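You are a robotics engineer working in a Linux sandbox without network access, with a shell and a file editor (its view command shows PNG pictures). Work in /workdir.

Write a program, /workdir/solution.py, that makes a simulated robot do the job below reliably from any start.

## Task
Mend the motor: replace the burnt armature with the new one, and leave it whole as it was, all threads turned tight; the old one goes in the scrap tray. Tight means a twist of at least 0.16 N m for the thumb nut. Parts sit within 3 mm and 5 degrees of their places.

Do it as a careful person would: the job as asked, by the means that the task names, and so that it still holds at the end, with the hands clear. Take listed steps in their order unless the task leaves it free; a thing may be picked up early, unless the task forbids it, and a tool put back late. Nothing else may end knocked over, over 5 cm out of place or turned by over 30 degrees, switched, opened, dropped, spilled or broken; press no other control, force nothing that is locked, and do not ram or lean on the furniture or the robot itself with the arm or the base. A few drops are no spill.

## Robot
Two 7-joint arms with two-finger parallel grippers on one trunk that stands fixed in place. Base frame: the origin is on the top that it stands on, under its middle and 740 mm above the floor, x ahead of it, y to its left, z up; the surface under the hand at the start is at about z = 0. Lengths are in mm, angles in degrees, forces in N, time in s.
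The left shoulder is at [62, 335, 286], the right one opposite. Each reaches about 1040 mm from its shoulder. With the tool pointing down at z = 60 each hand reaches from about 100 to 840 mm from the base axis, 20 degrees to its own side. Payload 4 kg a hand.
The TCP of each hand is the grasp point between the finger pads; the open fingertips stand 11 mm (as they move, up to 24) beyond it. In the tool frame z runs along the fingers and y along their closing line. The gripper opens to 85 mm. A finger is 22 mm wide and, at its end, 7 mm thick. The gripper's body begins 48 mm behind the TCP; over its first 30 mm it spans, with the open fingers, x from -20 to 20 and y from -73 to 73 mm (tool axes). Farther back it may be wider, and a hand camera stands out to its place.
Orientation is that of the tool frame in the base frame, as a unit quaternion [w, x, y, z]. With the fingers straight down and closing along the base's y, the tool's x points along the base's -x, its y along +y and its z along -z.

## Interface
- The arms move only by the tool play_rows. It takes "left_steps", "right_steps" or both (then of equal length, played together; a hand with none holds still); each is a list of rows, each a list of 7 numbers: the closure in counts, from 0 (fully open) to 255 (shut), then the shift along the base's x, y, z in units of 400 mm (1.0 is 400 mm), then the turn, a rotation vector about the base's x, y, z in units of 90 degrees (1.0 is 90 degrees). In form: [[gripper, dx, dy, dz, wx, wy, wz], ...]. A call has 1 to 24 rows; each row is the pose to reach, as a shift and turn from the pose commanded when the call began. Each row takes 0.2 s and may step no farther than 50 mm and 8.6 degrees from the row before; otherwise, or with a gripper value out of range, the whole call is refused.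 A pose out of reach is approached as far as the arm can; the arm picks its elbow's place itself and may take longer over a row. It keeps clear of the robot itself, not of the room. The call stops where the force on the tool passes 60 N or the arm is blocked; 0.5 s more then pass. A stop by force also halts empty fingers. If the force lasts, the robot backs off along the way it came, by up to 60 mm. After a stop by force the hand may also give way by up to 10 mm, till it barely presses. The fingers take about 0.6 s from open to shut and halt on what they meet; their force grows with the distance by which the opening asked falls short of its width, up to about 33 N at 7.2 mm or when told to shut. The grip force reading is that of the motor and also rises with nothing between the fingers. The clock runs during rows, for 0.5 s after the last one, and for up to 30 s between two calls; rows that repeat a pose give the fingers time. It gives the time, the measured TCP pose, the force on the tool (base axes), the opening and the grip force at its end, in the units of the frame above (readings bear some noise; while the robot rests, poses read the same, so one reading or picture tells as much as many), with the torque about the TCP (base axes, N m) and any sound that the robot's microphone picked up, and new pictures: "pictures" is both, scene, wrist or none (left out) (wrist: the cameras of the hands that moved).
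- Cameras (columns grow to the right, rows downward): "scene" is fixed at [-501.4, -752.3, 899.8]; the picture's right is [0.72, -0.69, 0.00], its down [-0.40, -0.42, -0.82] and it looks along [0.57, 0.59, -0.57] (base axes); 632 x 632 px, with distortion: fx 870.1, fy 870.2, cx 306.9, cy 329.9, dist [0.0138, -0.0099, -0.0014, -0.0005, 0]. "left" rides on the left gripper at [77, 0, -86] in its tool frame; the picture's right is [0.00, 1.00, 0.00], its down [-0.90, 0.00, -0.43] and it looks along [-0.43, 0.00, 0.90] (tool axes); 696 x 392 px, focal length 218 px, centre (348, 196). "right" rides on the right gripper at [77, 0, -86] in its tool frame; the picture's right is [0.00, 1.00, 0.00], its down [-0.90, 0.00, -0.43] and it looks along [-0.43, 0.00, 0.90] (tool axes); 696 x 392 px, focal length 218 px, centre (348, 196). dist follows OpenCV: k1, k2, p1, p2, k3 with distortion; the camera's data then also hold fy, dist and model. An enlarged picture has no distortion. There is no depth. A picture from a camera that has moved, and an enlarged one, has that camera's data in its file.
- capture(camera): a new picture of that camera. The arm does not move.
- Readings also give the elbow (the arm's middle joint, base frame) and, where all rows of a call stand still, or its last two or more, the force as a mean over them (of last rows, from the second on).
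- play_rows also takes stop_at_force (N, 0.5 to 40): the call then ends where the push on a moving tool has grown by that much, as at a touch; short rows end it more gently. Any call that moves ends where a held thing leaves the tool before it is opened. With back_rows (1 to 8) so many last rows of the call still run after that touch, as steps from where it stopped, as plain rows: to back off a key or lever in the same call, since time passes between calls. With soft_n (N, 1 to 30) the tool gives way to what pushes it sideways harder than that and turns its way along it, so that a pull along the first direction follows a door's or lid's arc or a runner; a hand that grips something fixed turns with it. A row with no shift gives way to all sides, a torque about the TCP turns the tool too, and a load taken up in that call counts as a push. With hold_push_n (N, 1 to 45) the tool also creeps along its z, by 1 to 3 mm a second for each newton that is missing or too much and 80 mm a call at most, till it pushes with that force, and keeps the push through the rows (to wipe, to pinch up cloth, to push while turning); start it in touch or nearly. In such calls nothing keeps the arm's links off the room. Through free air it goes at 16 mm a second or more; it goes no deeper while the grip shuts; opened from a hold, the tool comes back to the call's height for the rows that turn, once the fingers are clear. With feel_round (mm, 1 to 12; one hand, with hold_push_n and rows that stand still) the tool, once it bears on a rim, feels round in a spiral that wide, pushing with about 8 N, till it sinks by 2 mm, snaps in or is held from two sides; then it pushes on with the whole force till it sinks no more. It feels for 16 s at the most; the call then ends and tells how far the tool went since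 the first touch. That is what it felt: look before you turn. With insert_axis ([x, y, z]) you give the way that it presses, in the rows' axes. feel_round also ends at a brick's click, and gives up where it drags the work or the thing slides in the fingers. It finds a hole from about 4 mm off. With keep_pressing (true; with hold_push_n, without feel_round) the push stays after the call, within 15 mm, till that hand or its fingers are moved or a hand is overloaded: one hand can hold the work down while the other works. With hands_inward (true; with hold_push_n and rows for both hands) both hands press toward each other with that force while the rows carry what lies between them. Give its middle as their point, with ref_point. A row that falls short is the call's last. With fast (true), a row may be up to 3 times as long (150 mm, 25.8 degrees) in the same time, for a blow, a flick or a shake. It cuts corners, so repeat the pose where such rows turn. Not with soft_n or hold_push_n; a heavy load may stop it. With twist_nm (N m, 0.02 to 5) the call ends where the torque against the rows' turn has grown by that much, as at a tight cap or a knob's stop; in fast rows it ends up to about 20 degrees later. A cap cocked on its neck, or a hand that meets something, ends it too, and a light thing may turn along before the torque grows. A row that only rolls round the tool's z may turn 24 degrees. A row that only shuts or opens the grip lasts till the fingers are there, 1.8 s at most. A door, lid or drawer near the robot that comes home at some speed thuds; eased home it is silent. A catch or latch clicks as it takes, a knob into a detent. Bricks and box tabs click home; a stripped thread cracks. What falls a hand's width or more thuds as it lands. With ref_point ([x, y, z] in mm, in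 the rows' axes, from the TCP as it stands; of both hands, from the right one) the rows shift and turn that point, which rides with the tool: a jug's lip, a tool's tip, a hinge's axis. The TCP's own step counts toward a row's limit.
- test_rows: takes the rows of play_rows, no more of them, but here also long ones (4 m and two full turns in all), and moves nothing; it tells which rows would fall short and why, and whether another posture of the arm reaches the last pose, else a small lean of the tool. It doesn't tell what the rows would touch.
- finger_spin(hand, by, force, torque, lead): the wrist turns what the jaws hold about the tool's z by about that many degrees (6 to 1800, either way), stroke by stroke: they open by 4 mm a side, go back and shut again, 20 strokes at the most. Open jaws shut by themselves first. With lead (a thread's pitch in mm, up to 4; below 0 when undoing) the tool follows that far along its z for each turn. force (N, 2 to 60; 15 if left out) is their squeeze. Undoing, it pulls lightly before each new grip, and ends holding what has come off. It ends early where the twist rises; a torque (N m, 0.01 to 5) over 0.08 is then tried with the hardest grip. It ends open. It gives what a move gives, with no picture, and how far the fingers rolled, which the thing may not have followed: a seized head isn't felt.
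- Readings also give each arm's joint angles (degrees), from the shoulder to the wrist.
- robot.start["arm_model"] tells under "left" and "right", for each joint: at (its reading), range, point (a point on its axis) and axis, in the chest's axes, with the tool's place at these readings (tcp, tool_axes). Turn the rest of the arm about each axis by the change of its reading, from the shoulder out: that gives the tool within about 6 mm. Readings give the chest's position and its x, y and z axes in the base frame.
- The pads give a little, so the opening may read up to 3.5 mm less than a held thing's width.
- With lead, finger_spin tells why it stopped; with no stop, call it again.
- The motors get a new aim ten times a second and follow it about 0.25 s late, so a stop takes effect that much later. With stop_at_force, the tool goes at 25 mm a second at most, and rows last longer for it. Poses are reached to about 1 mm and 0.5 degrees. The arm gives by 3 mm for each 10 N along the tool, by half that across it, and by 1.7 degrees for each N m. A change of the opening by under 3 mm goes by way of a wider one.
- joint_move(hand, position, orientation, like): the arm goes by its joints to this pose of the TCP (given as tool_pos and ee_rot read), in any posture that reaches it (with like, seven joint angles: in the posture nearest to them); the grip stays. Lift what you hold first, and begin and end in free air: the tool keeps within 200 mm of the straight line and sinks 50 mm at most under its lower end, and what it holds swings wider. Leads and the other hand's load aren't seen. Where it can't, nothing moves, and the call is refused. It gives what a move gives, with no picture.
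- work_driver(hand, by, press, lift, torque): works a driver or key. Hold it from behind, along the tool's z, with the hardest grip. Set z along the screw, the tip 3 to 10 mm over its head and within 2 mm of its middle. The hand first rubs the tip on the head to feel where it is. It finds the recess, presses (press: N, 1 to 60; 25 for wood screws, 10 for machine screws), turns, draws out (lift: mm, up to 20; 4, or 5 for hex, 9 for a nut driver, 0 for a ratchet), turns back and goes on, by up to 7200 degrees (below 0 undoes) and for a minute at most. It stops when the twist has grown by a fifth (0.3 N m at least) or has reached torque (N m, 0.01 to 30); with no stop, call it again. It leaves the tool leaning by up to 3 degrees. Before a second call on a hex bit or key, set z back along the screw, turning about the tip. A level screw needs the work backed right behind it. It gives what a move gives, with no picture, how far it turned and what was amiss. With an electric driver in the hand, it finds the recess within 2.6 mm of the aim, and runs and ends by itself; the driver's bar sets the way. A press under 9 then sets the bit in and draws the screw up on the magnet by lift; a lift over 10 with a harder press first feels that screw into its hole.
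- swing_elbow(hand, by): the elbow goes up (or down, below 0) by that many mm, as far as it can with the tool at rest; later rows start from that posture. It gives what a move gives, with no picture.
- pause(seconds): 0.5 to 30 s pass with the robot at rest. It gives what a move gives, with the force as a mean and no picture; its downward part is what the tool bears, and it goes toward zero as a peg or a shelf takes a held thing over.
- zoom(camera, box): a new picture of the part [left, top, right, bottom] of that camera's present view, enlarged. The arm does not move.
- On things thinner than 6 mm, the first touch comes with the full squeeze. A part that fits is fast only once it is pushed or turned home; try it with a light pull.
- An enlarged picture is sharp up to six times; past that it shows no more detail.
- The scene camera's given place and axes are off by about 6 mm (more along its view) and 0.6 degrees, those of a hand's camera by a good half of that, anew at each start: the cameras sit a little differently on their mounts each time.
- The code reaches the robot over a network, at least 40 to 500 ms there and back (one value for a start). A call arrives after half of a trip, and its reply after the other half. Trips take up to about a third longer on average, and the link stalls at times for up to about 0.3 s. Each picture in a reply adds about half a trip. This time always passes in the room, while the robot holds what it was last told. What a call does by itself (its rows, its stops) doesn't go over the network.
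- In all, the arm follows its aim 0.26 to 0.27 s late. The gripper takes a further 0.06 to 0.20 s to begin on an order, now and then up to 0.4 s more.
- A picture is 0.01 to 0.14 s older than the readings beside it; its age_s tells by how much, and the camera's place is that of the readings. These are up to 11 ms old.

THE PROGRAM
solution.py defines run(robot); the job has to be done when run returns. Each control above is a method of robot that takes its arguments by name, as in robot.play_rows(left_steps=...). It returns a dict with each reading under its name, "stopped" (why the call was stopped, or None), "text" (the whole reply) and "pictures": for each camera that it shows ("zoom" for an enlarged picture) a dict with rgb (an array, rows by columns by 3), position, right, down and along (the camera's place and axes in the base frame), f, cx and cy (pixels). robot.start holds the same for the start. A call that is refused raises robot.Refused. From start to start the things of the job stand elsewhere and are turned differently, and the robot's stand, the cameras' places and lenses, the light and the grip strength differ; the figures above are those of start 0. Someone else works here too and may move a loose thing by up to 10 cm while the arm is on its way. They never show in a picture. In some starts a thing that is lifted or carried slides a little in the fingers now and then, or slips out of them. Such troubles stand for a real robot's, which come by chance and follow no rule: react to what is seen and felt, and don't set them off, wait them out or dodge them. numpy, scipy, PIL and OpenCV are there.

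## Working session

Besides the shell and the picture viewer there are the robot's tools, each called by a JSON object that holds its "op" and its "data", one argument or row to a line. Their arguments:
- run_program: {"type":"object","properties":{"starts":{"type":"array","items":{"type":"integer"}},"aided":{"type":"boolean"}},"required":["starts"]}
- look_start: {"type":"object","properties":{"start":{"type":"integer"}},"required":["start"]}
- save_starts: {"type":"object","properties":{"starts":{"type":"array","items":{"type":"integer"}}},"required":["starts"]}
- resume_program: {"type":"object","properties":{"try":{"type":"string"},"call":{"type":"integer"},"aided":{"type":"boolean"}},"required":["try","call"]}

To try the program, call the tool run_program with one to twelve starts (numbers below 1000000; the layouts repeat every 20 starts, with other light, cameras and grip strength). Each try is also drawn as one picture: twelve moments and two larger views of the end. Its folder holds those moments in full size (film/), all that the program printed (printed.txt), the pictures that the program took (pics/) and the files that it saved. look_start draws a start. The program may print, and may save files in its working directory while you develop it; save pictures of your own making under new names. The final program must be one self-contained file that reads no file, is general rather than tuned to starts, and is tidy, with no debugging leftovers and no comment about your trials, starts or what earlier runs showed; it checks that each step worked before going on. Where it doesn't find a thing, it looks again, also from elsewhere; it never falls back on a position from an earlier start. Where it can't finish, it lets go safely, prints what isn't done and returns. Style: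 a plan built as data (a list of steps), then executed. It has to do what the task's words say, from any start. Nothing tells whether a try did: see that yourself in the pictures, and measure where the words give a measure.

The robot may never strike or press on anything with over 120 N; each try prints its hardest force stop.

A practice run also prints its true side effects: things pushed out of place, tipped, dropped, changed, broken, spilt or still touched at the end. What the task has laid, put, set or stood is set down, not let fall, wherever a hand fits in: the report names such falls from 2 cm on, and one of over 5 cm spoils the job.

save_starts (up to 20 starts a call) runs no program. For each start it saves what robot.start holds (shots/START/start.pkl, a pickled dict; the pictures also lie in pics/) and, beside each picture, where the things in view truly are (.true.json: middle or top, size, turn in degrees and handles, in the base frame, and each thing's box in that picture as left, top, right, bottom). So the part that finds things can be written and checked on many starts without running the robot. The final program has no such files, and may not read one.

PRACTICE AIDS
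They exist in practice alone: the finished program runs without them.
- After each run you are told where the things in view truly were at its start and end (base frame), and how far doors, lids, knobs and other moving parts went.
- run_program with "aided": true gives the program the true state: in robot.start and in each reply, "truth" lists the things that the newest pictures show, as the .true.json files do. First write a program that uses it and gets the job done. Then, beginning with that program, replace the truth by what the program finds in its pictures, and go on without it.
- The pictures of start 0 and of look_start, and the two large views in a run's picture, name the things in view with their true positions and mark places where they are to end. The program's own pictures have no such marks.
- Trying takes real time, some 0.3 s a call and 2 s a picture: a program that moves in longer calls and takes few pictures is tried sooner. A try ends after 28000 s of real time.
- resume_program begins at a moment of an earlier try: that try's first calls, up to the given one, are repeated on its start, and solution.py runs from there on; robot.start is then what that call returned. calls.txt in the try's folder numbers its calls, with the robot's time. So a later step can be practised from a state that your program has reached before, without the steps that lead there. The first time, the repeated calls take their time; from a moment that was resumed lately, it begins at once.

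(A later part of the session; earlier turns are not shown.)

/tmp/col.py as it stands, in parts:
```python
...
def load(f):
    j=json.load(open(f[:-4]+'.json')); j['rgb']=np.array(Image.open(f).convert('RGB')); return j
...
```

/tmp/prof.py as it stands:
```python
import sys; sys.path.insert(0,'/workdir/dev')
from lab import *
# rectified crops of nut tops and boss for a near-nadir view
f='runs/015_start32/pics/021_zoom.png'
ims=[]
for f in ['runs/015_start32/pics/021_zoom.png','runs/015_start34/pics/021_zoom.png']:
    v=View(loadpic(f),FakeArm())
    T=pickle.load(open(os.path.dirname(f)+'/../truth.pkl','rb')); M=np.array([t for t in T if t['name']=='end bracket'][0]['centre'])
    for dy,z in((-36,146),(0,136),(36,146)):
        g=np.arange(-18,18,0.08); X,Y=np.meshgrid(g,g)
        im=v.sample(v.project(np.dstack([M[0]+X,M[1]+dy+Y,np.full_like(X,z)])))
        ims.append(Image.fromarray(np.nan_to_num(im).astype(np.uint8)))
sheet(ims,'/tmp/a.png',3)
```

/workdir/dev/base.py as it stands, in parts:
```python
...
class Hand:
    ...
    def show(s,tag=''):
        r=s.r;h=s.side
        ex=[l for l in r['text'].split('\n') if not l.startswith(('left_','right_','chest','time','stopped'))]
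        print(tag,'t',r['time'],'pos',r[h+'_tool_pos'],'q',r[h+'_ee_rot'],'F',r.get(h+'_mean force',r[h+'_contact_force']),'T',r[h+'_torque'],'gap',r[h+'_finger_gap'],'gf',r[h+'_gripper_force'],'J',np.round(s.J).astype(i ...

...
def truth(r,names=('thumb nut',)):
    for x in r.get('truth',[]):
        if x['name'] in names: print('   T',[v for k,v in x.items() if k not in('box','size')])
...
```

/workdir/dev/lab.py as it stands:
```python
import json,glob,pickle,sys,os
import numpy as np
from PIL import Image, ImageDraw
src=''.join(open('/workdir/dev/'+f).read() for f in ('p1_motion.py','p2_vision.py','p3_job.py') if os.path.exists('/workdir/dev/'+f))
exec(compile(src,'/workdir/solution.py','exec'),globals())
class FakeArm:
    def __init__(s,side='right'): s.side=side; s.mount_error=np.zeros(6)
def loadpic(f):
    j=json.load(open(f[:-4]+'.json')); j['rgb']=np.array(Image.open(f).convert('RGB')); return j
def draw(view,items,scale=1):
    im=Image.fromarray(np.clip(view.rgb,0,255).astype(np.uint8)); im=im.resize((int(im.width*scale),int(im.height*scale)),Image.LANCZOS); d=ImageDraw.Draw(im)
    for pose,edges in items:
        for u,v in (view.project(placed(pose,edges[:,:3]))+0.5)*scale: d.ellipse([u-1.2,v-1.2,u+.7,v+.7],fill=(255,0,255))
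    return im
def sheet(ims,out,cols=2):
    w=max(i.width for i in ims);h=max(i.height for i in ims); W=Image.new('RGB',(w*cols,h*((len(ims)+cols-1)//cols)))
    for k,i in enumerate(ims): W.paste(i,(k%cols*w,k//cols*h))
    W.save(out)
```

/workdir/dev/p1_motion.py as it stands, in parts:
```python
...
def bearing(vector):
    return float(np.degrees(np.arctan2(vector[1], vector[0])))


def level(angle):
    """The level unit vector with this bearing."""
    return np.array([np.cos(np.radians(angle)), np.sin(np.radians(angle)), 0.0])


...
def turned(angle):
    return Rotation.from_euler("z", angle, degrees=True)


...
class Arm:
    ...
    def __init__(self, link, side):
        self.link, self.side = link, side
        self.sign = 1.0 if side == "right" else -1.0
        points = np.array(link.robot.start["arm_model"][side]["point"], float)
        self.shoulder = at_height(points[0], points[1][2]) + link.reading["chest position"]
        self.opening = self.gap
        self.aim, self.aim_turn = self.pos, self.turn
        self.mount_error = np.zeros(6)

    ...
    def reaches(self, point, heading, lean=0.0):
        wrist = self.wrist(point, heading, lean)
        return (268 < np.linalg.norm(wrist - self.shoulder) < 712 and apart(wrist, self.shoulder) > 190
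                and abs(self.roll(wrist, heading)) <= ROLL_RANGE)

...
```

View /tmp/a.png

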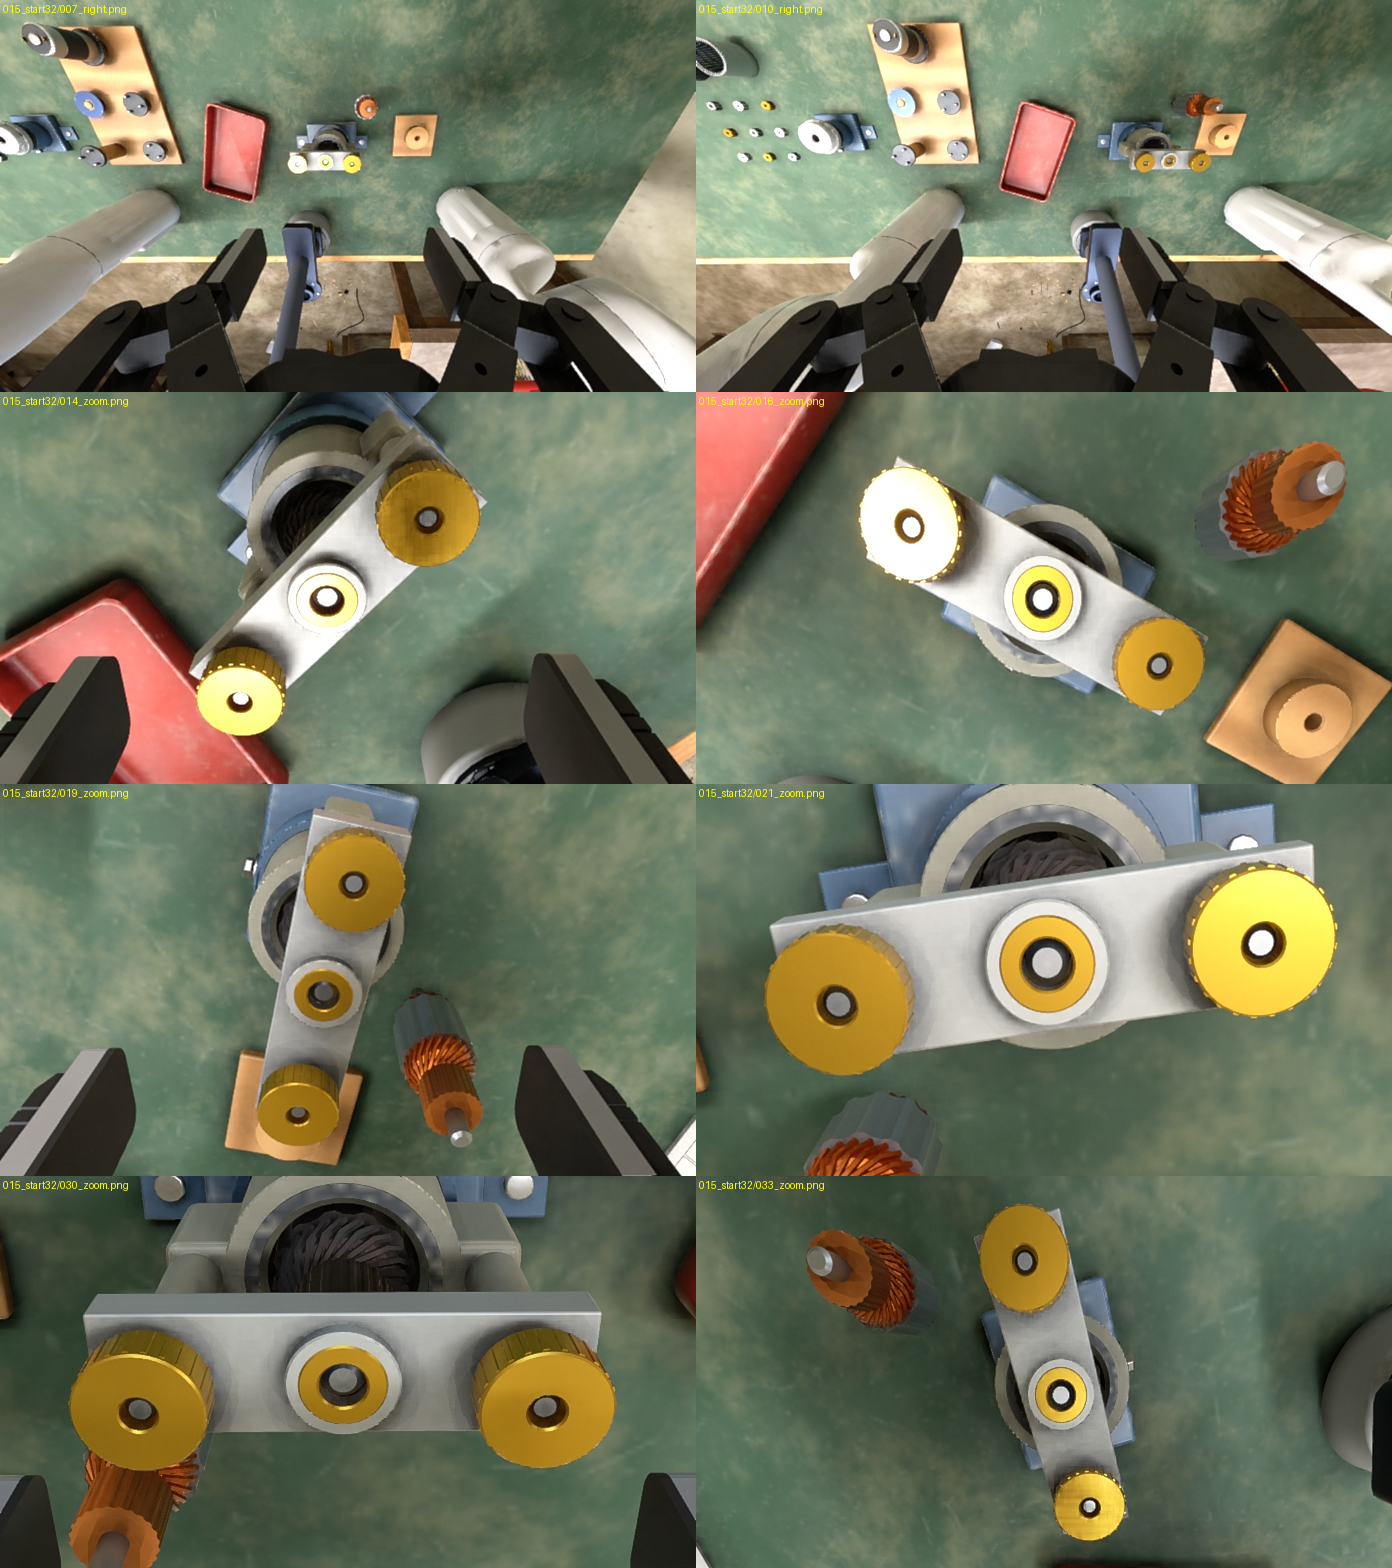

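```bash
cd /workdir && sed -i "s#'runs/015_start34/pics/021_zoom.png'#sorted(glob.glob('runs/015_start34/pics/*_zoom.png'))[4]#" /tmp/prof.py && sed -i 's/0.08)/0.1)/' /tmp/prof.py && python3 /tmp/prof.py && echo ok
```

```text
ok
```

View /tmp/a.png

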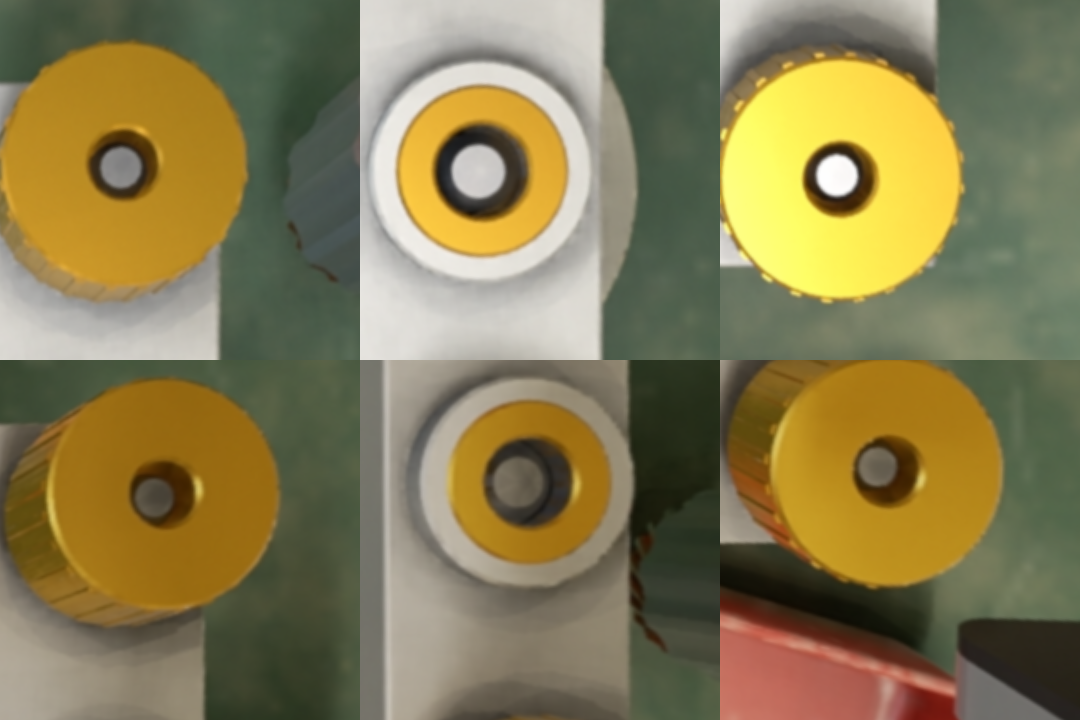

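```bash
cd /workdir && cat > dev/p2_vision.py <<'E'


# ---------------------------------------------------------------------------------------------
# Seeing. A pose is [x, y, z, yaw, pitch, roll] of a thing's foot.
# ---------------------------------------------------------------------------------------------

X, Y, Z, YAW, PITCH, ROLL = range(6)


def pose_at(point, yaw=0.0):
    return np.array([point[0], point[1], point[2], yaw, 0.0, 0.0])


def attitude(pose):
    return Rotation.from_euler("ZYX", pose[YAW:], degrees=True)


def placed(pose, points):
    return attitude(pose).apply(points) + pose[:3]


def circle(radius, z, x=0.0, y=0.0, count=32, arc=(0, 360)):
    """Edge points, each with its direction: rows of [x, y, z, dx, dy, dz]."""
    angles = np.linspace(*arc, 2 * count + 1)[1::2]
    return np.array([[*(radius * level(angle) + [x, y, z]), *level(angle + 90)] for angle in angles])


def segment(start, end, count):
    way = np.subtract(end, start) / np.linalg.norm(np.subtract(end, start))
    return np.array([[*point, *way] for point in np.linspace(start, end, count)])


def mirrored(edges, axis):
    flip = np.ones(6)
    flip[[axis, axis + 3]] = -1
    return np.vstack([edges, edges * flip])


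def shifted(edges, by):
    return edges + [*by, 0, 0, 0]


def grid(middle, reach, step, z):
    """Level points round middle, as an array of x by y by 3."""
    xs, ys = (middle[k] + step * np.arange(-int(reach[k] / step), int(reach[k] / step) + 1) for k in (X, Y))
    return np.stack(np.broadcast_arrays(xs[:, None], ys[None, :], float(z)), axis=2)


class View:
    """An enlarged picture of a hand's camera; these have no distortion."""

    def __init__(self, picture, arm):
        self.arm = arm
        self.origin = np.array(picture["position"], float)
        self.axes = np.array([picture[name] for name in ("right", "down", "along")], float)
        self.focal, self.middle = picture["f"], np.array([picture["cx"], picture["cy"]]) - 0.5
        self.rgb = cv2.GaussianBlur(picture["rgb"].astype(np.float32), (0, 0), 0.8)

    def project(self, points, mount_error=None):
        error = self.arm.mount_error if mount_error is None else mount_error
        swing = Rotation.from_rotvec(error[3:], degrees=True).as_matrix()
        local = ((points - self.origin) @ self.axes.T - error[:3]) @ swing
        return self.middle + self.focal * local[..., :2] / np.maximum(local[..., 2:], 1.0)

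    def scale(self, point):
        """Pixels to a millimetre there."""
        return self.focal / max((point - self.origin) @ self.axes[2], 1.0)

    def colours(self, points, grain=0.0):
        """The colours at an array of points, averaged over about grain mm; nan outside the picture."""
        blur = 0.4 * grain * self.scale(points.reshape(-1, 3).mean(axis=0))
        return sample(cv2.GaussianBlur(self.rgb, (0, 0), min(blur, 8)) if blur > 0.5 else self.rgb,
                      self.project(points))

    def edge_field(self, points, step):
        """On a level grid: how surely there is an edge, as a complex number with twice its bearing."""
        rgb = self.colours(points, step)
        along_y, along_x = (cv2.Sobel(rgb, cv2.CV_32F, k, 1 - k, scale=1 / 8) for k in (0, 1))
        slope = along_x + 1j * along_y
        field = (slope ** 2).sum(axis=2) / ((np.abs(slope) ** 2).sum(axis=2) + (4 + 2 * step) ** 2)
        return np.nan_to_num(field).astype(np.complex64)

    def match_edges(self, pose, edges, reach):
        """For each edge point: the strongest edge within reach across it, its normal and its weight."""
        points, ways = placed(pose, edges[:, :3]), attitude(pose).apply(edges[:, 3:])
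        pixels = self.project(points)
        along = self.project(points + 0.1 * ways) - pixels
        normals = along[:, ::-1] * [-1, 1] / np.linalg.norm(along, axis=1, keepdims=True)
        scale = self.scale(points.mean(axis=0))
        span = int(4 * max(reach * scale, 2.0)) + 3
        offsets = np.arange(-span, span + 1) / 4
        profiles = sample(self.rgb, pixels[:, None] + offsets[None, :, None] * normals[:, None])
        slopes = np.nan_to_num(np.linalg.norm(profiles[:, 6:] - profiles[:, :-6], axis=2)) / 1.5
        best = slopes.argmax(axis=1)
        inside = (best > 0) & (best < slopes.shape[1] - 1) & ~np.isnan(profiles).any(axis=(1, 2))
        weights = inside * np.clip((slopes.max(axis=1) - 2) / 8, 0, 1)
        return pixels + offsets[3 + best, None] * normals, normals / scale, weights

    def misses(self, pose, edges, match, mount_error=None):
        """How far the edge points lie beside their matches, in mm."""
        targets, normals, _ = match
        return ((self.project(placed(pose, edges[:, :3]), mount_error) - targets) * normals).sum(axis=1)


def sample(image, pixels):
    return cv2.remap(image, pixels.astype(np.float32), None, cv2.INTER_LINEAR,
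                     borderMode=cv2.BORDER_CONSTANT, borderValue=[np.nan] * 3)


def search(views, edges, middle, reach, step, yaws=(0.0,)):
    """The level pose within reach of middle where the edges show best in the views, and its score (1 at most)."""
    margin = int(np.linalg.norm(edges[:, :2], axis=1).max() / step) + 2
    places = grid(middle, reach, step, middle[Z])
    rows, columns = places.shape[:2]
    wide = np.array([rows // 2 + margin + 0.5, columns // 2 + margin + 0.5]) * step
    fields = {z: sum(view.edge_field(grid(middle, wide, step, middle[Z] + z), step) for view in views)
              for z in set(edges[:, Z])}
    best = (None, -np.inf)
    for yaw in yaws:
        cells = np.rint(turned(yaw).apply(edges[:, :3])[:, :2] / step).astype(int) + margin
        ways = turned(yaw).apply(edges[:, 3:])
        score = np.zeros((rows, columns), np.float32)
        for (i, j), z, way in zip(cells, edges[:, Z], ways):
            score += (fields[z][i:i + rows, j:j + columns] * np.complex64(complex(way[Y], way[X]) ** 2)).real
        peak = np.unravel_index(score.argmax(), score.shape)
        if score[peak] > best[1] * len(edges) * len(views):
            best = (pose_at(places[peak], yaw), float(score[peak]) / len(edges) / len(views))
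    return best


def refine(views, edges, pose, free, reaches=(1.0, 0.6)):
    """Fits the free parts of the pose to the edges. Returns it with the share of edge points that agree."""
    free = list(free)

    def with_values(values):
        trial = pose.copy()
        trial[free] = values
        return trial

    for reach in reaches:
        matches = [view.match_edges(pose, edges, reach) for view in views]
        start = pose[free]
        fit = least_squares(lambda values: np.concatenate(
            [view.misses(with_values(values), edges, match) * match[2] for view, match in zip(views, matches)]
            + [0.02 * (values - start)]), start, loss="cauchy", f_scale=reach / 3)
        pose = with_values(fit.x)
    agree = [(np.abs(view.misses(pose, edges, match)) < reaches[-1] / 2) & (match[2] > 0.2)
             for view, match in zip(views, matches)]
    return pose, float(np.mean(agree))


def fit_mounts(views, edges, pose):
    """Finds how the cameras sit on the hands, and the level pose of a thing that all the views show.

    Returns the pose with the median distance of the edges from their matches.
    """
    arms = list({view.arm.side: view.arm for view in views}.values())
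    matches = []
    for view in views:
        seen, _ = search([view], edges, pose, (14, 14), 0.7, pose[YAW] + np.arange(-6, 7, 1.5))
        seen, _ = refine([view], edges, seen, (X, Y, Z, YAW), (2.0, 1.2, 0.8))
        matches.append(view.match_edges(seen, edges, 0.6))

    def unpack(values):
        return (pose_at([values[0], values[1], pose[Z]], values[2]),
                {arm.side: error for arm, error in zip(arms, values[3:].reshape(-1, 6))})

    def misses(values):
        trial, errors = unpack(values)
        return np.concatenate([view.misses(trial, edges, match, errors[view.arm.side]) * match[2]
                               for view, match in zip(views, matches)])

    stiffness = np.tile([0.1, 0.1, 0.1, 1, 1, 1], len(arms))
    values = np.concatenate([pose[[X, Y, YAW]], *(arm.mount_error for arm in arms)])
    for scale in (3.0, 0.3):
        values = least_squares(lambda trial: np.append(misses(trial), stiffness * trial[3:]), values,
                               loss="soft_l1", f_scale=scale).x
    pose, errors = unpack(values)
    for arm in arms:
        arm.mount_error = errors[arm.side]
    return pose, float(np.median(np.abs(misses(values))[np.concatenate([match[2] for match in matches]) > 0.5]))


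NUT_EDGES = np.vstack([circle(11.9, 14), circle(3.4, 14, count=20)])
BOSS_EDGES = np.vstack([circle(10.7, 14), circle(8.2, 14), circle(4.7, 14, count=20)])
MOTOR_EDGES = np.vstack([shifted(mirrored(shifted(NUT_EDGES, (36, 0, 0)), X), (0, 0, 132)),
                         shifted(BOSS_EDGES, (0, 0, 122)),
                         mirrored(segment((-22, 13, 132), (22, 13, 132), 12), Y)])
E
cat > /tmp/cal.py <<'E'
import sys,time; sys.path.insert(0,'/workdir/dev')
from lab import *
np.set_printoptions(precision=2,suppress=True,linewidth=170)
rad=[]
for d in sorted(glob.glob('runs/015_*')):
    T=pickle.load(open(d+'/truth.pkl','rb')); M=np.array([t for t in T if t['name']=='end bracket'][0]['centre'])
    R,L=FakeArm('right'),FakeArm('left')
    t0=time.time()
    sv=[View(loadpic(f),R) for f in sorted(glob.glob(d+'/pics/*_right.png'))[1:]]
    p0,s0=search(sv,MOTOR_EDGES,np.array([250,0,0]),(170,300),2.0,np.arange(0,180,4))
    t1=time.time()
    vs=[View(loadpic(f),R if k<4 else L) for k,f in enumerate(sorted(glob.glob(d+'/pics/*_zoom.png')))]
    p,res=fit_mounts(vs,MOTOR_EDGES,p0)
    print(d[-2:],'coarse',p0[:2]-M[:2],p0[3],round(s0,2),'fine',p[:2]-M[:2],round(p[3],2),'res %.3f'%res,R.mount_error,L.mount_error,'t %.1f %.1f'%(t1-t0,time.time()-t1))
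    print('    per view',np.array([refine([v],MOTOR_EDGES,p,(X,Y))[0][:2]-p[:2] for v in vs]).ravel())
    for v in vs:
        m=v.match_edges(p,MOTOR_EDGES,0.7); e=v.misses(p,MOTOR_EDGES,m); e[m[2]<0.5]=np.nan; rad.append(e)
rad=np.array(rad); k=0
for n,c in (('nut',32),('bore',20),('nut',32),('bore',20),('boss',32),('ring',32),('rbore',20),('l',12),('l',12)):
    e=rad[:,k:k+c]; k+=c; print(n,'%.3f %.3f %.2f'%(np.nanmedian(e),np.nanstd(e),np.isfinite(e).mean()))
E
python3 /tmp/cal.py
```

```text
32 coarse [16. 16.] 96.0 0.27 fine [11.87 15.27] 96.44 res 0.752 [-8.83  0.05 -0.02 -1.68  3.89  0.7 ] [-10.34 -25.24  -4.94  -8.17   4.45  -0.23] t 0.6 0.6
    per view [-0.4  -0.16 -0.23 -0.18  0.03 -0.16 -0.21  0.48 -0.36  0.55 -0.04 -0.21 -0.11  0.11  0.04  0.21]
33 coarse [12. 20.] 92.0 0.25 fine [12.   16.38] 92.28 res 0.960 [ 4.1  -5.28 -5.82 -1.38 -0.66 -1.42] [ -5.69 -11.25 -11.16  -4.77   3.14   0.85] t 0.5 0.6
    per view [-0.07  0.08 -0.26 -0.11 -0.43 -0.32 -0.51  0.42  0.01 -0.77 -0.04  0.08 -0.17 -0.03 -0.21  0.04]
34 coarse [-10.   6.] 92.0 0.24 fine [-9.88 11.01] 89.79 res 0.823 [  1.75 -15.97   2.58  -5.22  -2.17  -2.89] [ 3.21 10.69 -1.63  3.17  0.82 -0.38] t 0.5 0.6
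    per view [ 0.33  0.18  0.04 -0.01  0.65  0.01  0.29  0.33  0.59 -0.36 -0.08  0.18  0.51  0.19 -0.3  -0.01]
35 coarse [-12.  10.] 92.0 0.3 fine [-11.88  12.99] 86.98 res 0.509 [13.07  4.81 -0.83  1.96 -5.3  -3.21] [ 2.18 21.4   4.73  6.75 -2.3   1.4 ] t 0.5 0.6
    per view [ 0.14 -0.23  0.47 -0.25 -0.36 -0.39  0.45 -0.13 -0.09  0.64 -0.21  0.16  0.32  0.48 -0.11 -0.24]
36 coarse [10. 12.] 96.0 0.27 fine [11.5 15. ] 95.93 res 0.724 [-12.67  -9.48  -3.58  -2.47   4.33  -1.98] [ -2.78 -28.68  -7.31  -9.63   0.2   -3.14] t 0.5 0.5
    per view [-0.13 -0.25  0.03 -0.26 -0.12  0.55 -0.25  0.52 -0.2   0.14  0.31 -0.29 -0.1   0.25  0.12  0.15]
37 coarse [-10.  16.] 88.0 0.27 fine [-10.22  12.7 ] 86.1 res 0.493 [14.72  6.06 -0.48  1.88 -3.38  0.46] [ 6.36 15.43  0.05  5.52 -2.24  1.05] t 0.5 0.6
    per view [-0.23 -0.45 -0.02  0.47 -0.16 -0.16  0.11  0.23  0.09  0.13  0.07  0.19  0.12 -0.26  0.35 -0.25]
38 coarse [16. 10.] 96.0 0.28 fine [11.29 13.28] 94.44 res 0.535 [-7.78 -0.48  1.   -2.2   2.73  0.32] [12.05 -2.77  2.74 -2.62 -3.2  -0.53] t 0.5 0.6
    per view [ 0.3   0.11 -0.24  0.   -0.44  0.29 -0.38  0.53 -0.48 -0.03  0.11  0.26 -0.1  -0.36  0.18  0.37]
46 coarse [14. 24.] 92.0 0.25 fine [14.4 14.5] 89.85 res 0.480 [ 9.41 -6.37  3.69 -2.26 -2.84  3.74] [-2.55 -1.99 -3.12 -1.59 -0.22 -0.06] t 0.6 0.6
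    per view [-0.36 -0.35  0.08 -0.08  0.41 -0.43 -0.29  0.26  0.17  0.    0.02  0.44  0.65  0.02  0.13  0.08]
nut 0.069 0.369 0.11
bore 0.000 0.381 0.19
nut 0.000 0.368 0.17
bore 0.000 0.361 0.18
boss 0.000 0.387 0.27
ring -0.046 0.378 0.26
rbore -0.045 0.350 0.26
l 0.000 0.383 0.21
l -0.141 0.378 0.13/workdir/solution.py:306: RuntimeWarning: invalid value encountered in divide
```

```bash
cd /workdir && sed -i 's/along_y, along_x = (cv2.Sobel/along_x, along_y = (cv2.Sobel/; s/rgb = self.colours(points, step)$/rgb = np.nan_to_num(self.colours(points, step))/; s/return np.nan_to_num(field).astype(np.complex64)/return field.astype(np.complex64)/' dev/p2_vision.py && python3 /tmp/cal.py
```

```text
32 coarse [4. 2.] 92.0 0.72 fine [-0.66  0.65] 89.87 res 0.378 [ 1.78  0.03  4.68 -1.05  0.04  0.4 ] [ 6.91 -5.31 -1.32 -0.84 -1.95 -0.11] t 0.5 0.5
    per view [-0.56  0.14 -0.31 -0.19 -0.47 -0.18 -0.42  0.14  0.93  0.53  0.49 -0.07  0.66  0.16  0.27  0.03]
33 coarse [-2.  0.] 92.0 0.46 fine [-0.42  0.59] 90.58 res 0.227 [ -5.75  -1.34 -10.96  -0.32   1.59  -0.61] [ 2.05  0.11 -2.01 -0.42  0.28 -0.4 ] t 0.5 0.5
    per view [-0.34 -1.09  0.13 -0.22 -0.27 -0.26 -0.06 -0.11 -0.01  0.34  0.17  0.23  0.06  0.15  0.15  0.15]
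34 coarse [ 0. -4.] 88.0 0.72 fine [0.34 0.01] 90.12 res 0.244 [-2.46  1.12  0.34  0.4  -0.6  -0.31] [ 2.53  3.24 -4.04  0.76  0.98 -0.3 ] t 0.5 0.5
    per view [ 0.04  0.51  0.14  0.27  0.36  0.13  0.09  0.12 -0.25 -0.42 -0.12 -0.12 -0.19 -0.25 -0.14 -0.13]
35 coarse [0. 0.] 92.0 0.76 fine [ 0.01 -0.49] 90.76 res 0.326 [-4.45  2.84 -2.03  1.04  1.6  -0.07] [-9.38  1.2  -2.23  0.02  2.63  0.19] t 0.5 0.5
    per view [ 0.45 -0.24  0.42 -0.01  0.42 -0.5   0.27 -0.11 -0.97  0.24 -0.18 -0.01 -0.65  0.45 -0.17  0.07]
36 coarse [-4.  0.] 92.0 0.73 fine [0.2  0.52] 89.83 res 0.268 [ 2.11 -2.22  1.75  0.29 -1.25 -0.02] [ 1.63 -0.38  4.48  0.05 -1.64 -0.06] t 0.5 0.5
    per view [-0.44  0.57 -0.13  0.07 -0.08  0.6  -0.14  0.11  0.53 -0.36  0.11 -0.16  0.07 -0.32  0.14 -0.04]
37 coarse [0. 6.] 88.0 0.77 fine [ 0.22 -0.44] 90.24 res 0.311 [ 4.85  1.57  1.29  0.75  0.2  -0.41] [-3.53  0.47 -2.45  1.1   1.65  0.16] t 0.5 0.5
    per view [ 0.38  0.23  0.24  0.16  0.55 -0.24  0.28 -0.02 -0.79 -0.31 -0.25 -0.2  -0.99  0.22 -0.19 -0.03]
38 coarse [ 4. -2.] 92.0 0.67 fine [-0.69  0.3 ] 90.2 res 0.367 [-4.47 -1.28  6.05 -1.59  1.55  0.14] [ 3.25 -3.66  8.18 -2.17 -0.61  0.03] t 0.5 0.5
    per view [-0.43 -0.72 -0.13 -0.17 -0.48 -0.74 -0.31 -0.03  0.26  0.64  0.31  0.22  0.39  0.4   0.35  0.19]
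46 coarse [-2.  4.] 92.0 0.61 fine [0.2  0.63] 89.64 res 0.274 [ 5.48 -3.36  6.04 -0.37 -1.34 -0.24] [ 1.9  -0.83  8.42 -0.53 -2.08 -0.06] t 0.5 0.5
    per view [-0.56  0.24 -0.18  0.03 -0.4   0.29 -0.21  0.12  0.86  0.01  0.22 -0.18  0.39 -0.24  0.13 -0.05]
nut 0.070 0.337 0.81
bore -0.069 0.337 0.78
nut 0.074 0.307 0.81
bore 0.000 0.295 0.83
boss 0.000 0.293 0.88
ring -0.223 0.288 0.86
rbore 0.000 0.299 0.90
l -0.045 0.319 0.87
l 0.077 0.329 0.81
```

```bash
cd /workdir && cat > /tmp/cal2.py <<'E'
import sys,time; sys.path.insert(0,'/workdir/dev')
from lab import *
np.set_printoptions(precision=2,suppress=True,linewidth=170)
rad=[];ims=[]
for d in sorted(glob.glob('runs/015_*'))[:3]:
    T=pickle.load(open(d+'/truth.pkl','rb')); M=np.array([t for t in T if t['name']=='end bracket'][0]['centre'])
    R,L=FakeArm('right'),FakeArm('left'); log=pickle.load(open(d+'/log.pkl','rb'))
    vs=[View(loadpic(f),R if k<4 else L) for k,f in enumerate(sorted(glob.glob(d+'/pics/*_zoom.png')))]
    pose=pose_at([M[0],M[1],0],90)
    for v,l in zip(vs,log):
        seen, s = search([v], MOTOR_EDGES, pose, (14, 14), 0.7, pose[YAW] + np.arange(-6, 7, 1.5))
        seen, a = refine([v], MOTOR_EDGES, seen, (X, Y, Z, YAW), (2.0, 1.2, 0.8,0.8))
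        m=v.match_edges(seen,MOTOR_EDGES,0.7); e=v.misses(seen,MOTOR_EDGES,m); e[m[2]<0.5]=np.nan; rad.append(e)
        Rt=Rotation.from_quat(l[3])
        print(d[-2:],l[0],'%.2f %.2f'%(s,a),'res %.3f'%np.nanmedian(abs(e)),(seen-pose)[:4],'in cam',v.axes@(seen-pose)[:3],'mount',Rt.inv().apply(v.origin-l[1]))
        if d[-2:]=='32' and len(ims)<4: ims.append(draw(v,[(seen,MOTOR_EDGES)]))
sheet(ims,'/tmp/a.png')
rad=np.array(rad); k=0
for n,c in (('nut',32),('bore',20),('nut',32),('bore',20),('boss',32),('ring',32),('rbore',20),('l',12),('l',12)):
    e=rad[:,k:k+c]; k+=c; print(n,'%.3f %.3f %.2f'%(np.nanmedian(e),np.nanstd(e),np.isfinite(e).mean()))
E
python3 /tmp/cal2.py
```

```text
32 right 0.80 0.90 res 0.132 [ 3.51 -1.9   3.63  0.55] in cam [-1.3  -1.82 -4.91] mount [ 75.84   0.59 -87.52]
32 right 0.91 0.90 res 0.168 [2.14 4.63 3.64 0.23] in cam [-3.13 -2.07 -5.02] mount [ 76.09  -1.29 -87.36]
32 right 0.83 0.92 res 0.139 [-3.97  4.99  3.49  0.24] in cam [-2.8  -3.69 -5.61] mount [ 77.89  -1.02 -87.45]
32 right 0.93 0.91 res 0.172 [-6.55 -0.75  3.39  0.33] in cam [-1.63 -4.32 -5.81] mount [ 78.25   0.63 -87.33]
32 left 0.93 0.88 res 0.136 [ 3.88 -0.42 -0.08  0.2 ] in cam [-0.41  3.47  1.75] mount [ 76.33   1.17 -85.85]
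32 left 0.94 0.87 res 0.158 [ 2.62  3.32 -0.41 -0.15] in cam [-1.64  3.35  2.05] mount [ 76.59  -0.36 -86.19]
32 left 0.93 0.84 res 0.231 [-1.75  3.59  0.14  0.42] in cam [-2.22  3.06  1.31] mount [ 76.84  -1.24 -86.78]
32 left 0.94 0.86 res 0.149 [-3.16 -0.67 -0.38  0.03] in cam [-1.48  2.42  1.58] mount [ 77.85  -0.05 -85.85]
33 right 0.59 0.85 res 0.144 [-4.89  2.31 -9.4   0.13] in cam [ 2.05  0.5  10.63] mount [ 75.29   0.86 -84.56]
33 right 0.59 0.83 res 0.149 [-3.78 -3.94 -9.77 -0.47] in cam [ 1.79  0.51 11.04] mount [ 75.32   0.48 -84.27]
33 right 0.57 0.94 res 0.149 [ 1.52 -4.45 -9.74 -0.23] in cam [ 0.52  0.02 10.8 ] mount [ 75.11  -0.96 -84.09]
33 right 0.65 0.85 res 0.139 [ 4.56  0.83 -9.42 -0.36] in cam [ 1.45 -0.09 10.4 ] mount [ 75.72  -0.49 -84.48]
33 left 0.89 0.93 res 0.091 [-1.06 -1.94 -1.84 -0.19] in cam [-1.95 -1.72  1.21] mount [ 77.42   0.21 -86.24]
33 left 0.92 0.87 res 0.155 [ 1.93 -0.15 -1.75 -0.31] in cam [-1.9  -0.43  1.74] mount [ 76.6    0.41 -86.12]
33 left 0.92 0.85 res 0.174 [ 1.53  2.93 -2.    0.24] in cam [-3.3  -0.72  1.86] mount [ 76.39  -0.26 -86.1 ]
33 left 0.92 0.87 res 0.148 [-1.4   3.17 -1.76 -0.12] in cam [-3.34 -1.61  1.17] mount [ 77.22  -0.49 -86.16]
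34 right 0.87 0.87 res 0.134 [-2.38 -2.35 -0.14  0.44] in cam [3.34 0.03 0.17] mount [ 77.08  -0.81 -87.3 ]
34 right 0.95 0.87 res 0.146 [ 2.81 -3.35 -0.29 -0.17] in cam [ 4.33 -0.7  -0.01] mount [ 77.64   0.39 -86.95]
34 right 0.88 0.88 res 0.144 [ 4.69  1.   -0.89 -0.12] in cam [ 4.79 -0.06  0.94] mount [ 76.46   0.42 -86.99]
34 right 0.95 0.84 res 0.179 [ 0.89  4.68 -0.17 -0.04] in cam [4.72 0.47 0.43] mount [ 76.06   0.18 -86.94]
34 left 0.83 0.90 res 0.139 [ 0.89 -5.77 -3.97 -0.31] in cam [-5.78 -1.1   3.92] mount [ 76.8   -0.26 -86.29]
34 left 0.79 0.86 res 0.157 [ 4.9  -0.25 -3.99 -0.47] in cam [-4.84 -0.96  3.96] mount [ 76.92   0.57 -86.08]
34 left 0.78 0.85 res 0.170 [ 1.8   4.79 -4.36  0.07] in cam [-5.06 -1.34  4.23] mount [ 77.26   1.04 -85.98]
34 left 0.89 0.92 res 0.155 [-4.18  3.17 -3.94 -0.31] in cam [-5.15 -0.84  3.97] mount [ 76.46   0.78 -86.24]
nut 0.089 0.239 0.94
bore -0.170 0.206 0.95
nut 0.066 0.198 0.98
bore 0.067 0.195 0.94
boss -0.045 0.166 0.98
ring -0.296 0.204 1.00
rbore 0.000 0.164 0.99
l -0.116 0.125 0.97
l 0.133 0.186 0.92
```

```bash
cd /workdir && sed -i 's/circle(3.4, 14, count=20)/circle(3.45, 14, count=20)/; s/circle(8.2, 14)/circle(8.45, 14)/' dev/p2_vision.py && cat > /tmp/cal3.py <<'E'
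import sys,time; sys.path.insert(0,'/workdir/dev')
from lab import *
np.set_printoptions(precision=2,suppress=True,linewidth=170)
rad=[]
for d in sorted(glob.glob('runs/015_*')):
    T=pickle.load(open(d+'/truth.pkl','rb')); M=np.array([t for t in T if t['name']=='end bracket'][0]['centre'])
    log=pickle.load(open(d+'/log.pkl','rb')); fs=sorted(glob.glob(d+'/pics/*_zoom.png'))
    for k in (0,4):
        out=''
        for variant in (0,1):
            A=FakeArm(); vs=[View(loadpic(f),A) for f in fs[k:k+4]]; lg=log[k:k+4]
            # cam - tcp = axes^T m + b
            Am=np.vstack([np.c_[v.axes.T,np.eye(3)[:,:2]] for v in vs]); y=np.concatenate([v.origin-l[1] for v,l in zip(vs,lg)])
            sol=np.linalg.lstsq(Am,y,rcond=None)[0]
            if variant:
                for v,l in zip(vs,lg): v.origin=l[1]+v.axes.T@sol[:3]
            p,res=fit_mounts(vs,MOTOR_EDGES,pose_at([M[0],M[1],0],90))
            pv=np.array([refine([v],MOTOR_EDGES,p,(X,Y))[0][:2]-p[:2] for v in vs])
            out+=f' | {p[:2]-M[:2]} {p[3]:.2f} res {res:.3f} pv {np.abs(pv).max():.2f} rot {A.mount_error[3:]}'
            if not variant:
                for v in vs:
                    m=v.match_edges(p,MOTOR_EDGES,0.7); e=v.misses(p,MOTOR_EDGES,m); e[m[2]<0.5]=np.nan; rad.append(e)
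        print(d[-2:],k,'b',sol[3:],'%.2f'%np.abs(Am@sol-y).max(),out)
rad=np.array(rad); k=0
for n,c in (('nut',32),('bore',20),('nut',32),('bore',20),('boss',32),('ring',32),('rbore',20),('l',12),('l',12)):
    e=rad[:,k:k+c]; k+=c; print(n,'%.3f %.3f %.2f'%(np.nanmedian(e),np.nanstd(e),np.isfinite(e).mean()))
E
python3 /tmp/cal3.py
```

```text
32 0 b [-1.21  0.68] 0.19  | [-1.25  0.6 ] 90.15 res 0.128 pv 0.10 rot [-0.15  0.14  0.24] | [-0.02 -0.09] 90.26 res 0.133 pv 0.06 rot [-0.19  0.3   0.18]
32 4 b [0.63 0.79] 0.53  | [0.47 0.66] 90.03 res 0.157 pv 0.20 rot [0.5  0.06 0.09] | [ 0.06 -0.28] 90.26 res 0.128 pv 0.09 rot [ 0.37  0.88 -0.  ]
33 0 b [-0.46 -0.34] 0.50  | [-0.66 -0.13] 90.29 res 0.166 pv 0.14 rot [ 0.41  0.26 -0.48] | [-0.11  0.06] 89.80 res 0.161 pv 0.18 rot [ 0.21 -0.24 -0.16]
33 4 b [-0.33  0.54] 0.16  | [-0.29  0.86] 90.18 res 0.124 pv 0.07 rot [ 0.08  0.09 -0.28] | [0.02 0.35] 90.07 res 0.123 pv 0.04 rot [ 0.34  0.03 -0.18]
34 0 b [0.75 0.24] 0.37  | [0.6  0.45] 90.34 res 0.161 pv 0.08 rot [-0.2   0.25 -0.22] | [-0.08  0.12] 90.01 res 0.142 pv 0.05 rot [-0.07 -0.03  0.  ]
34 4 b [-0.   -0.38] 0.36  | [ 0.07 -0.31] 90.19 res 0.130 pv 0.16 rot [ 0.03  0.79 -0.32] | [-0.11  0.15] 89.85 res 0.130 pv 0.08 rot [ 0.07 -0.06 -0.14]
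35 0 b [ 0.86 -1.03] 0.41  | [ 0.56 -0.93] 90.24 res 0.142 pv 0.08 rot [0.45 0.24 0.03] | [-0.2   0.04] 89.98 res 0.163 pv 0.13 rot [0.09 0.23 0.32]
35 4 b [-0.84 -0.08] 0.34  | [-0.9  -0.07] 90.16 res 0.122 pv 0.03 rot [0.01 0.36 0.11] | [-0.2   0.02] 89.76 res 0.128 pv 0.15 rot [ 0.03 -0.07  0.42]
36 0 b [-0.08  0.83] 0.32  | [-0.08  1.13] 90.26 res 0.144 pv 0.07 rot [ 0.65  0.21 -0.03] | [0.08 0.2 ] 89.82 res 0.146 pv 0.04 rot [0.61 0.01 0.37]
36 4 b [ 0.68 -0.1 ] 0.27  | [0.6  0.04] 90.15 res 0.141 pv 0.18 rot [-0.2  -0.3  -0.02] | [-0.17  0.17] 89.74 res 0.142 pv 0.11 rot [-0.02 -0.66  0.3 ]
37 0 b [ 0.83 -0.43] 0.22  | [ 0.72 -0.34] 90.12 res 0.132 pv 0.03 rot [ 0.    0.17 -0.3 ] | [-0.06  0.05] 90.04 res 0.144 pv 0.13 rot [-0.12  0.19 -0.2 ]
37 4 b [-0.47 -0.59] 0.26  | [-0.72 -0.48] 89.90 res 0.126 pv 0.11 rot [ 0.07 -0.13  0.14] | [-0.23  0.13] 90.04 res 0.114 pv 0.04 rot [ 0.35 -0.04  0.02]
38 0 b [-1.2  -0.65] 0.36  | [-1.13 -0.5 ] 89.88 res 0.158 pv 0.10 rot [-0.46 -0.05 -0.03] | [0.09 0.09] 90.08 res 0.165 pv 0.12 rot [-0.32  0.09 -0.2 ]
38 4 b [-0.12  0.71] 0.34  | [-0.11  0.87] 90.12 res 0.145 pv 0.23 rot [-0.54 -0.39 -0.02] | [0.12 0.12] 90.11 res 0.121 pv 0.04 rot [-0.28 -0.03  0.08]
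46 0 b [-0.47  0.95] 0.30  | [-0.28  1.01] 90.06 res 0.126 pv 0.08 rot [ 0.15 -0.19 -0.3 ] | [0.12 0.24] 90.23 res 0.133 pv 0.03 rot [-0.16  0.54 -0.22]
46 4 b [0.92 0.3 ] 0.39  | [0.94 0.38] 89.94 res 0.135 pv 0.14 rot [-0.17 -0.4   0.06] | [-0.02  0.02] 90.32 res 0.149 pv 0.21 rot [-0.63  0.01 -0.24]
nut 0.134 0.254 0.95
bore -0.147 0.218 0.97
nut 0.074 0.216 0.96
bore 0.000 0.218 0.96
boss 0.000 0.168 0.99
ring -0.065 0.188 0.98
rbore 0.000 0.186 0.99
l -0.129 0.147 0.97
l 0.139 0.210 0.95
```

```bash
cd /workdir && cat > /tmp/cal4.py <<'E'
import sys,time; sys.path.insert(0,'/workdir/dev')
from lab import *
np.set_printoptions(precision=2,suppress=True,linewidth=170)
out={1:[],2:[]}
for d in sorted(glob.glob('runs/015_*')):
    T=pickle.load(open(d+'/truth.pkl','rb')); M=np.array([t for t in T if t['name']=='end bracket'][0]['centre'])
    log=pickle.load(open(d+'/log.pkl','rb')); fs=sorted(glob.glob(d+'/pics/*_zoom.png'))
    for k in (0,4):
        for variant in (1,2):
            A=FakeArm(); vs=[View(loadpic(f),A) for f in fs[k:k+4]]; lg=log[k:k+4]
            rel=[(Rotation.from_quat(l[3]).inv()*Rotation.from_matrix(v.axes.T)) for v,l in zip(vs,lg)]
            mean=Rotation.concatenate(rel).mean()
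            dev=np.array([Rotation.from_quat(l[3]).apply((r*mean.inv()).as_rotvec(degrees=True)) for r,l in zip(rel,lg)])
            for v,l in zip(vs,lg):
                if variant==2: v.axes=(Rotation.from_quat(l[3])*mean).as_matrix().T
                v.origin=l[1]+v.axes.T@(mean.inv().apply([77,0,-86]))
            p,res=fit_mounts(vs,MOTOR_EDGES,pose_at([M[0],M[1],0],90))
            pv=np.array([refine([v],MOTOR_EDGES,p,(X,Y))[0][:2]-p[:2] for v in vs])
            out[variant].append([*(p[:2]-M[:2]),p[3]-90,res,np.abs(pv).max()])
        print(d[-2:],k,dev.ravel())
for v in out: print(v,np.sqrt((np.array(out[v])**2).mean(0)))
E
python3 /tmp/cal4.py
```

```text
32 0 [ 0.12 -0.1   0.05 -0.04  0.02  0.03  0.06 -0.09 -0.05  0.03  0.01 -0.04]
32 4 [-0.08  0.    0.08  0.08 -0.01 -0.11 -0.08 -0.01 -0.    0.01 -0.02  0.03]
33 0 [ 0.15 -0.01  0.04  0.05 -0.01 -0.08  0.06 -0.05  0.01  0.09  0.01  0.03]
33 4 [ 0.1  -0.   -0.02  0.06  0.02  0.    0.03 -0.04  0.02  0.09  0.03 -0.  ]
34 0 [ 0.09  0.02  0.01  0.06  0.04 -0.03  0.09 -0.05  0.02  0.05  0.01 -0.  ]
34 4 [ 0.01 -0.02  0.08  0.06  0.08  0.01  0.08 -0.06 -0.    0.04 -0.04 -0.09]
35 0 [-0.   -0.03 -0.03 -0.04  0.11 -0.08  0.01 -0.01  0.05  0.04  0.08  0.05]
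35 4 [-0.11 -0.07  0.07 -0.06  0.12 -0.05 -0.04  0.05  0.01  0.04  0.04 -0.03]
36 0 [ 0.06 -0.01  0.03 -0.04  0.03  0.01  0.09 -0.02 -0.03 -0.01  0.   -0.01]
36 4 [-0.01  0.01  0.03  0.06  0.01 -0.03 -0.01  0.07 -0.02  0.11 -0.03  0.03]
37 0 [-0.03  0.04  0.03 -0.05  0.09 -0.08  0.03  0.07 -0.05  0.02  0.06  0.09]
37 4 [-0.2   0.07  0.02 -0.05  0.08 -0.03 -0.09  0.11  0.01 -0.05  0.07 -0.01]
38 0 [-0.01 -0.11 -0.08 -0.11 -0.02  0.06  0.01 -0.07 -0.01 -0.11 -0.04  0.03]
38 4 [-0.03 -0.04  0.04 -0.02  0.01 -0.04 -0.05 -0.04 -0.01 -0.03  0.03  0.  ]
46 0 [ 0.03 -0.1   0.07  0.04 -0.13 -0.12 -0.01 -0.06  0.07  0.   -0.17 -0.02]
46 4 [ 0.01 -0.14  0.11  0.05 -0.1  -0.1   0.02 -0.13 -0.03 -0.05 -0.19  0.01]
1 [0.13 0.16 0.18 0.14 0.11]
2 [0.11 0.15 0.18 0.14 0.11]
```

```bash
cd /workdir
cat > /tmp/mat.py <<'E'
import sys,time; sys.path.insert(0,'/workdir/dev')
from lab import *
ims=[]
for d in sorted(glob.glob('runs/015_*'))[:8:2]:
    A=FakeArm()
    sv=[View(loadpic(f),A) for f in sorted(glob.glob(d+'/pics/*_right.png'))[1:]]
    G=grid([240,0],(190,480),1.5,0)
    v=sv[0]; c=v.colours(G,3)
    ok=np.isfinite(c[...,0]); med=np.median(c[ok],0)
    l=np.log((c+4)/(med+4)); rg=l[...,0]-l[...,1]; bg=l[...,2]-l[...,1]
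    ims.append(Image.fromarray(np.nan_to_num(c).astype(np.uint8)[::-1,::-1]))
    m=np.dstack([(rg>0.2)*255,(l[...,1]>0.55)*255,(bg>0.2)*255])
    ims.append(Image.fromarray(m.astype(np.uint8)[::-1,::-1]))
sheet(ims,'/tmp/a.png')
E
python3 /tmp/mat.py && echo ok
```

```text
ok
```

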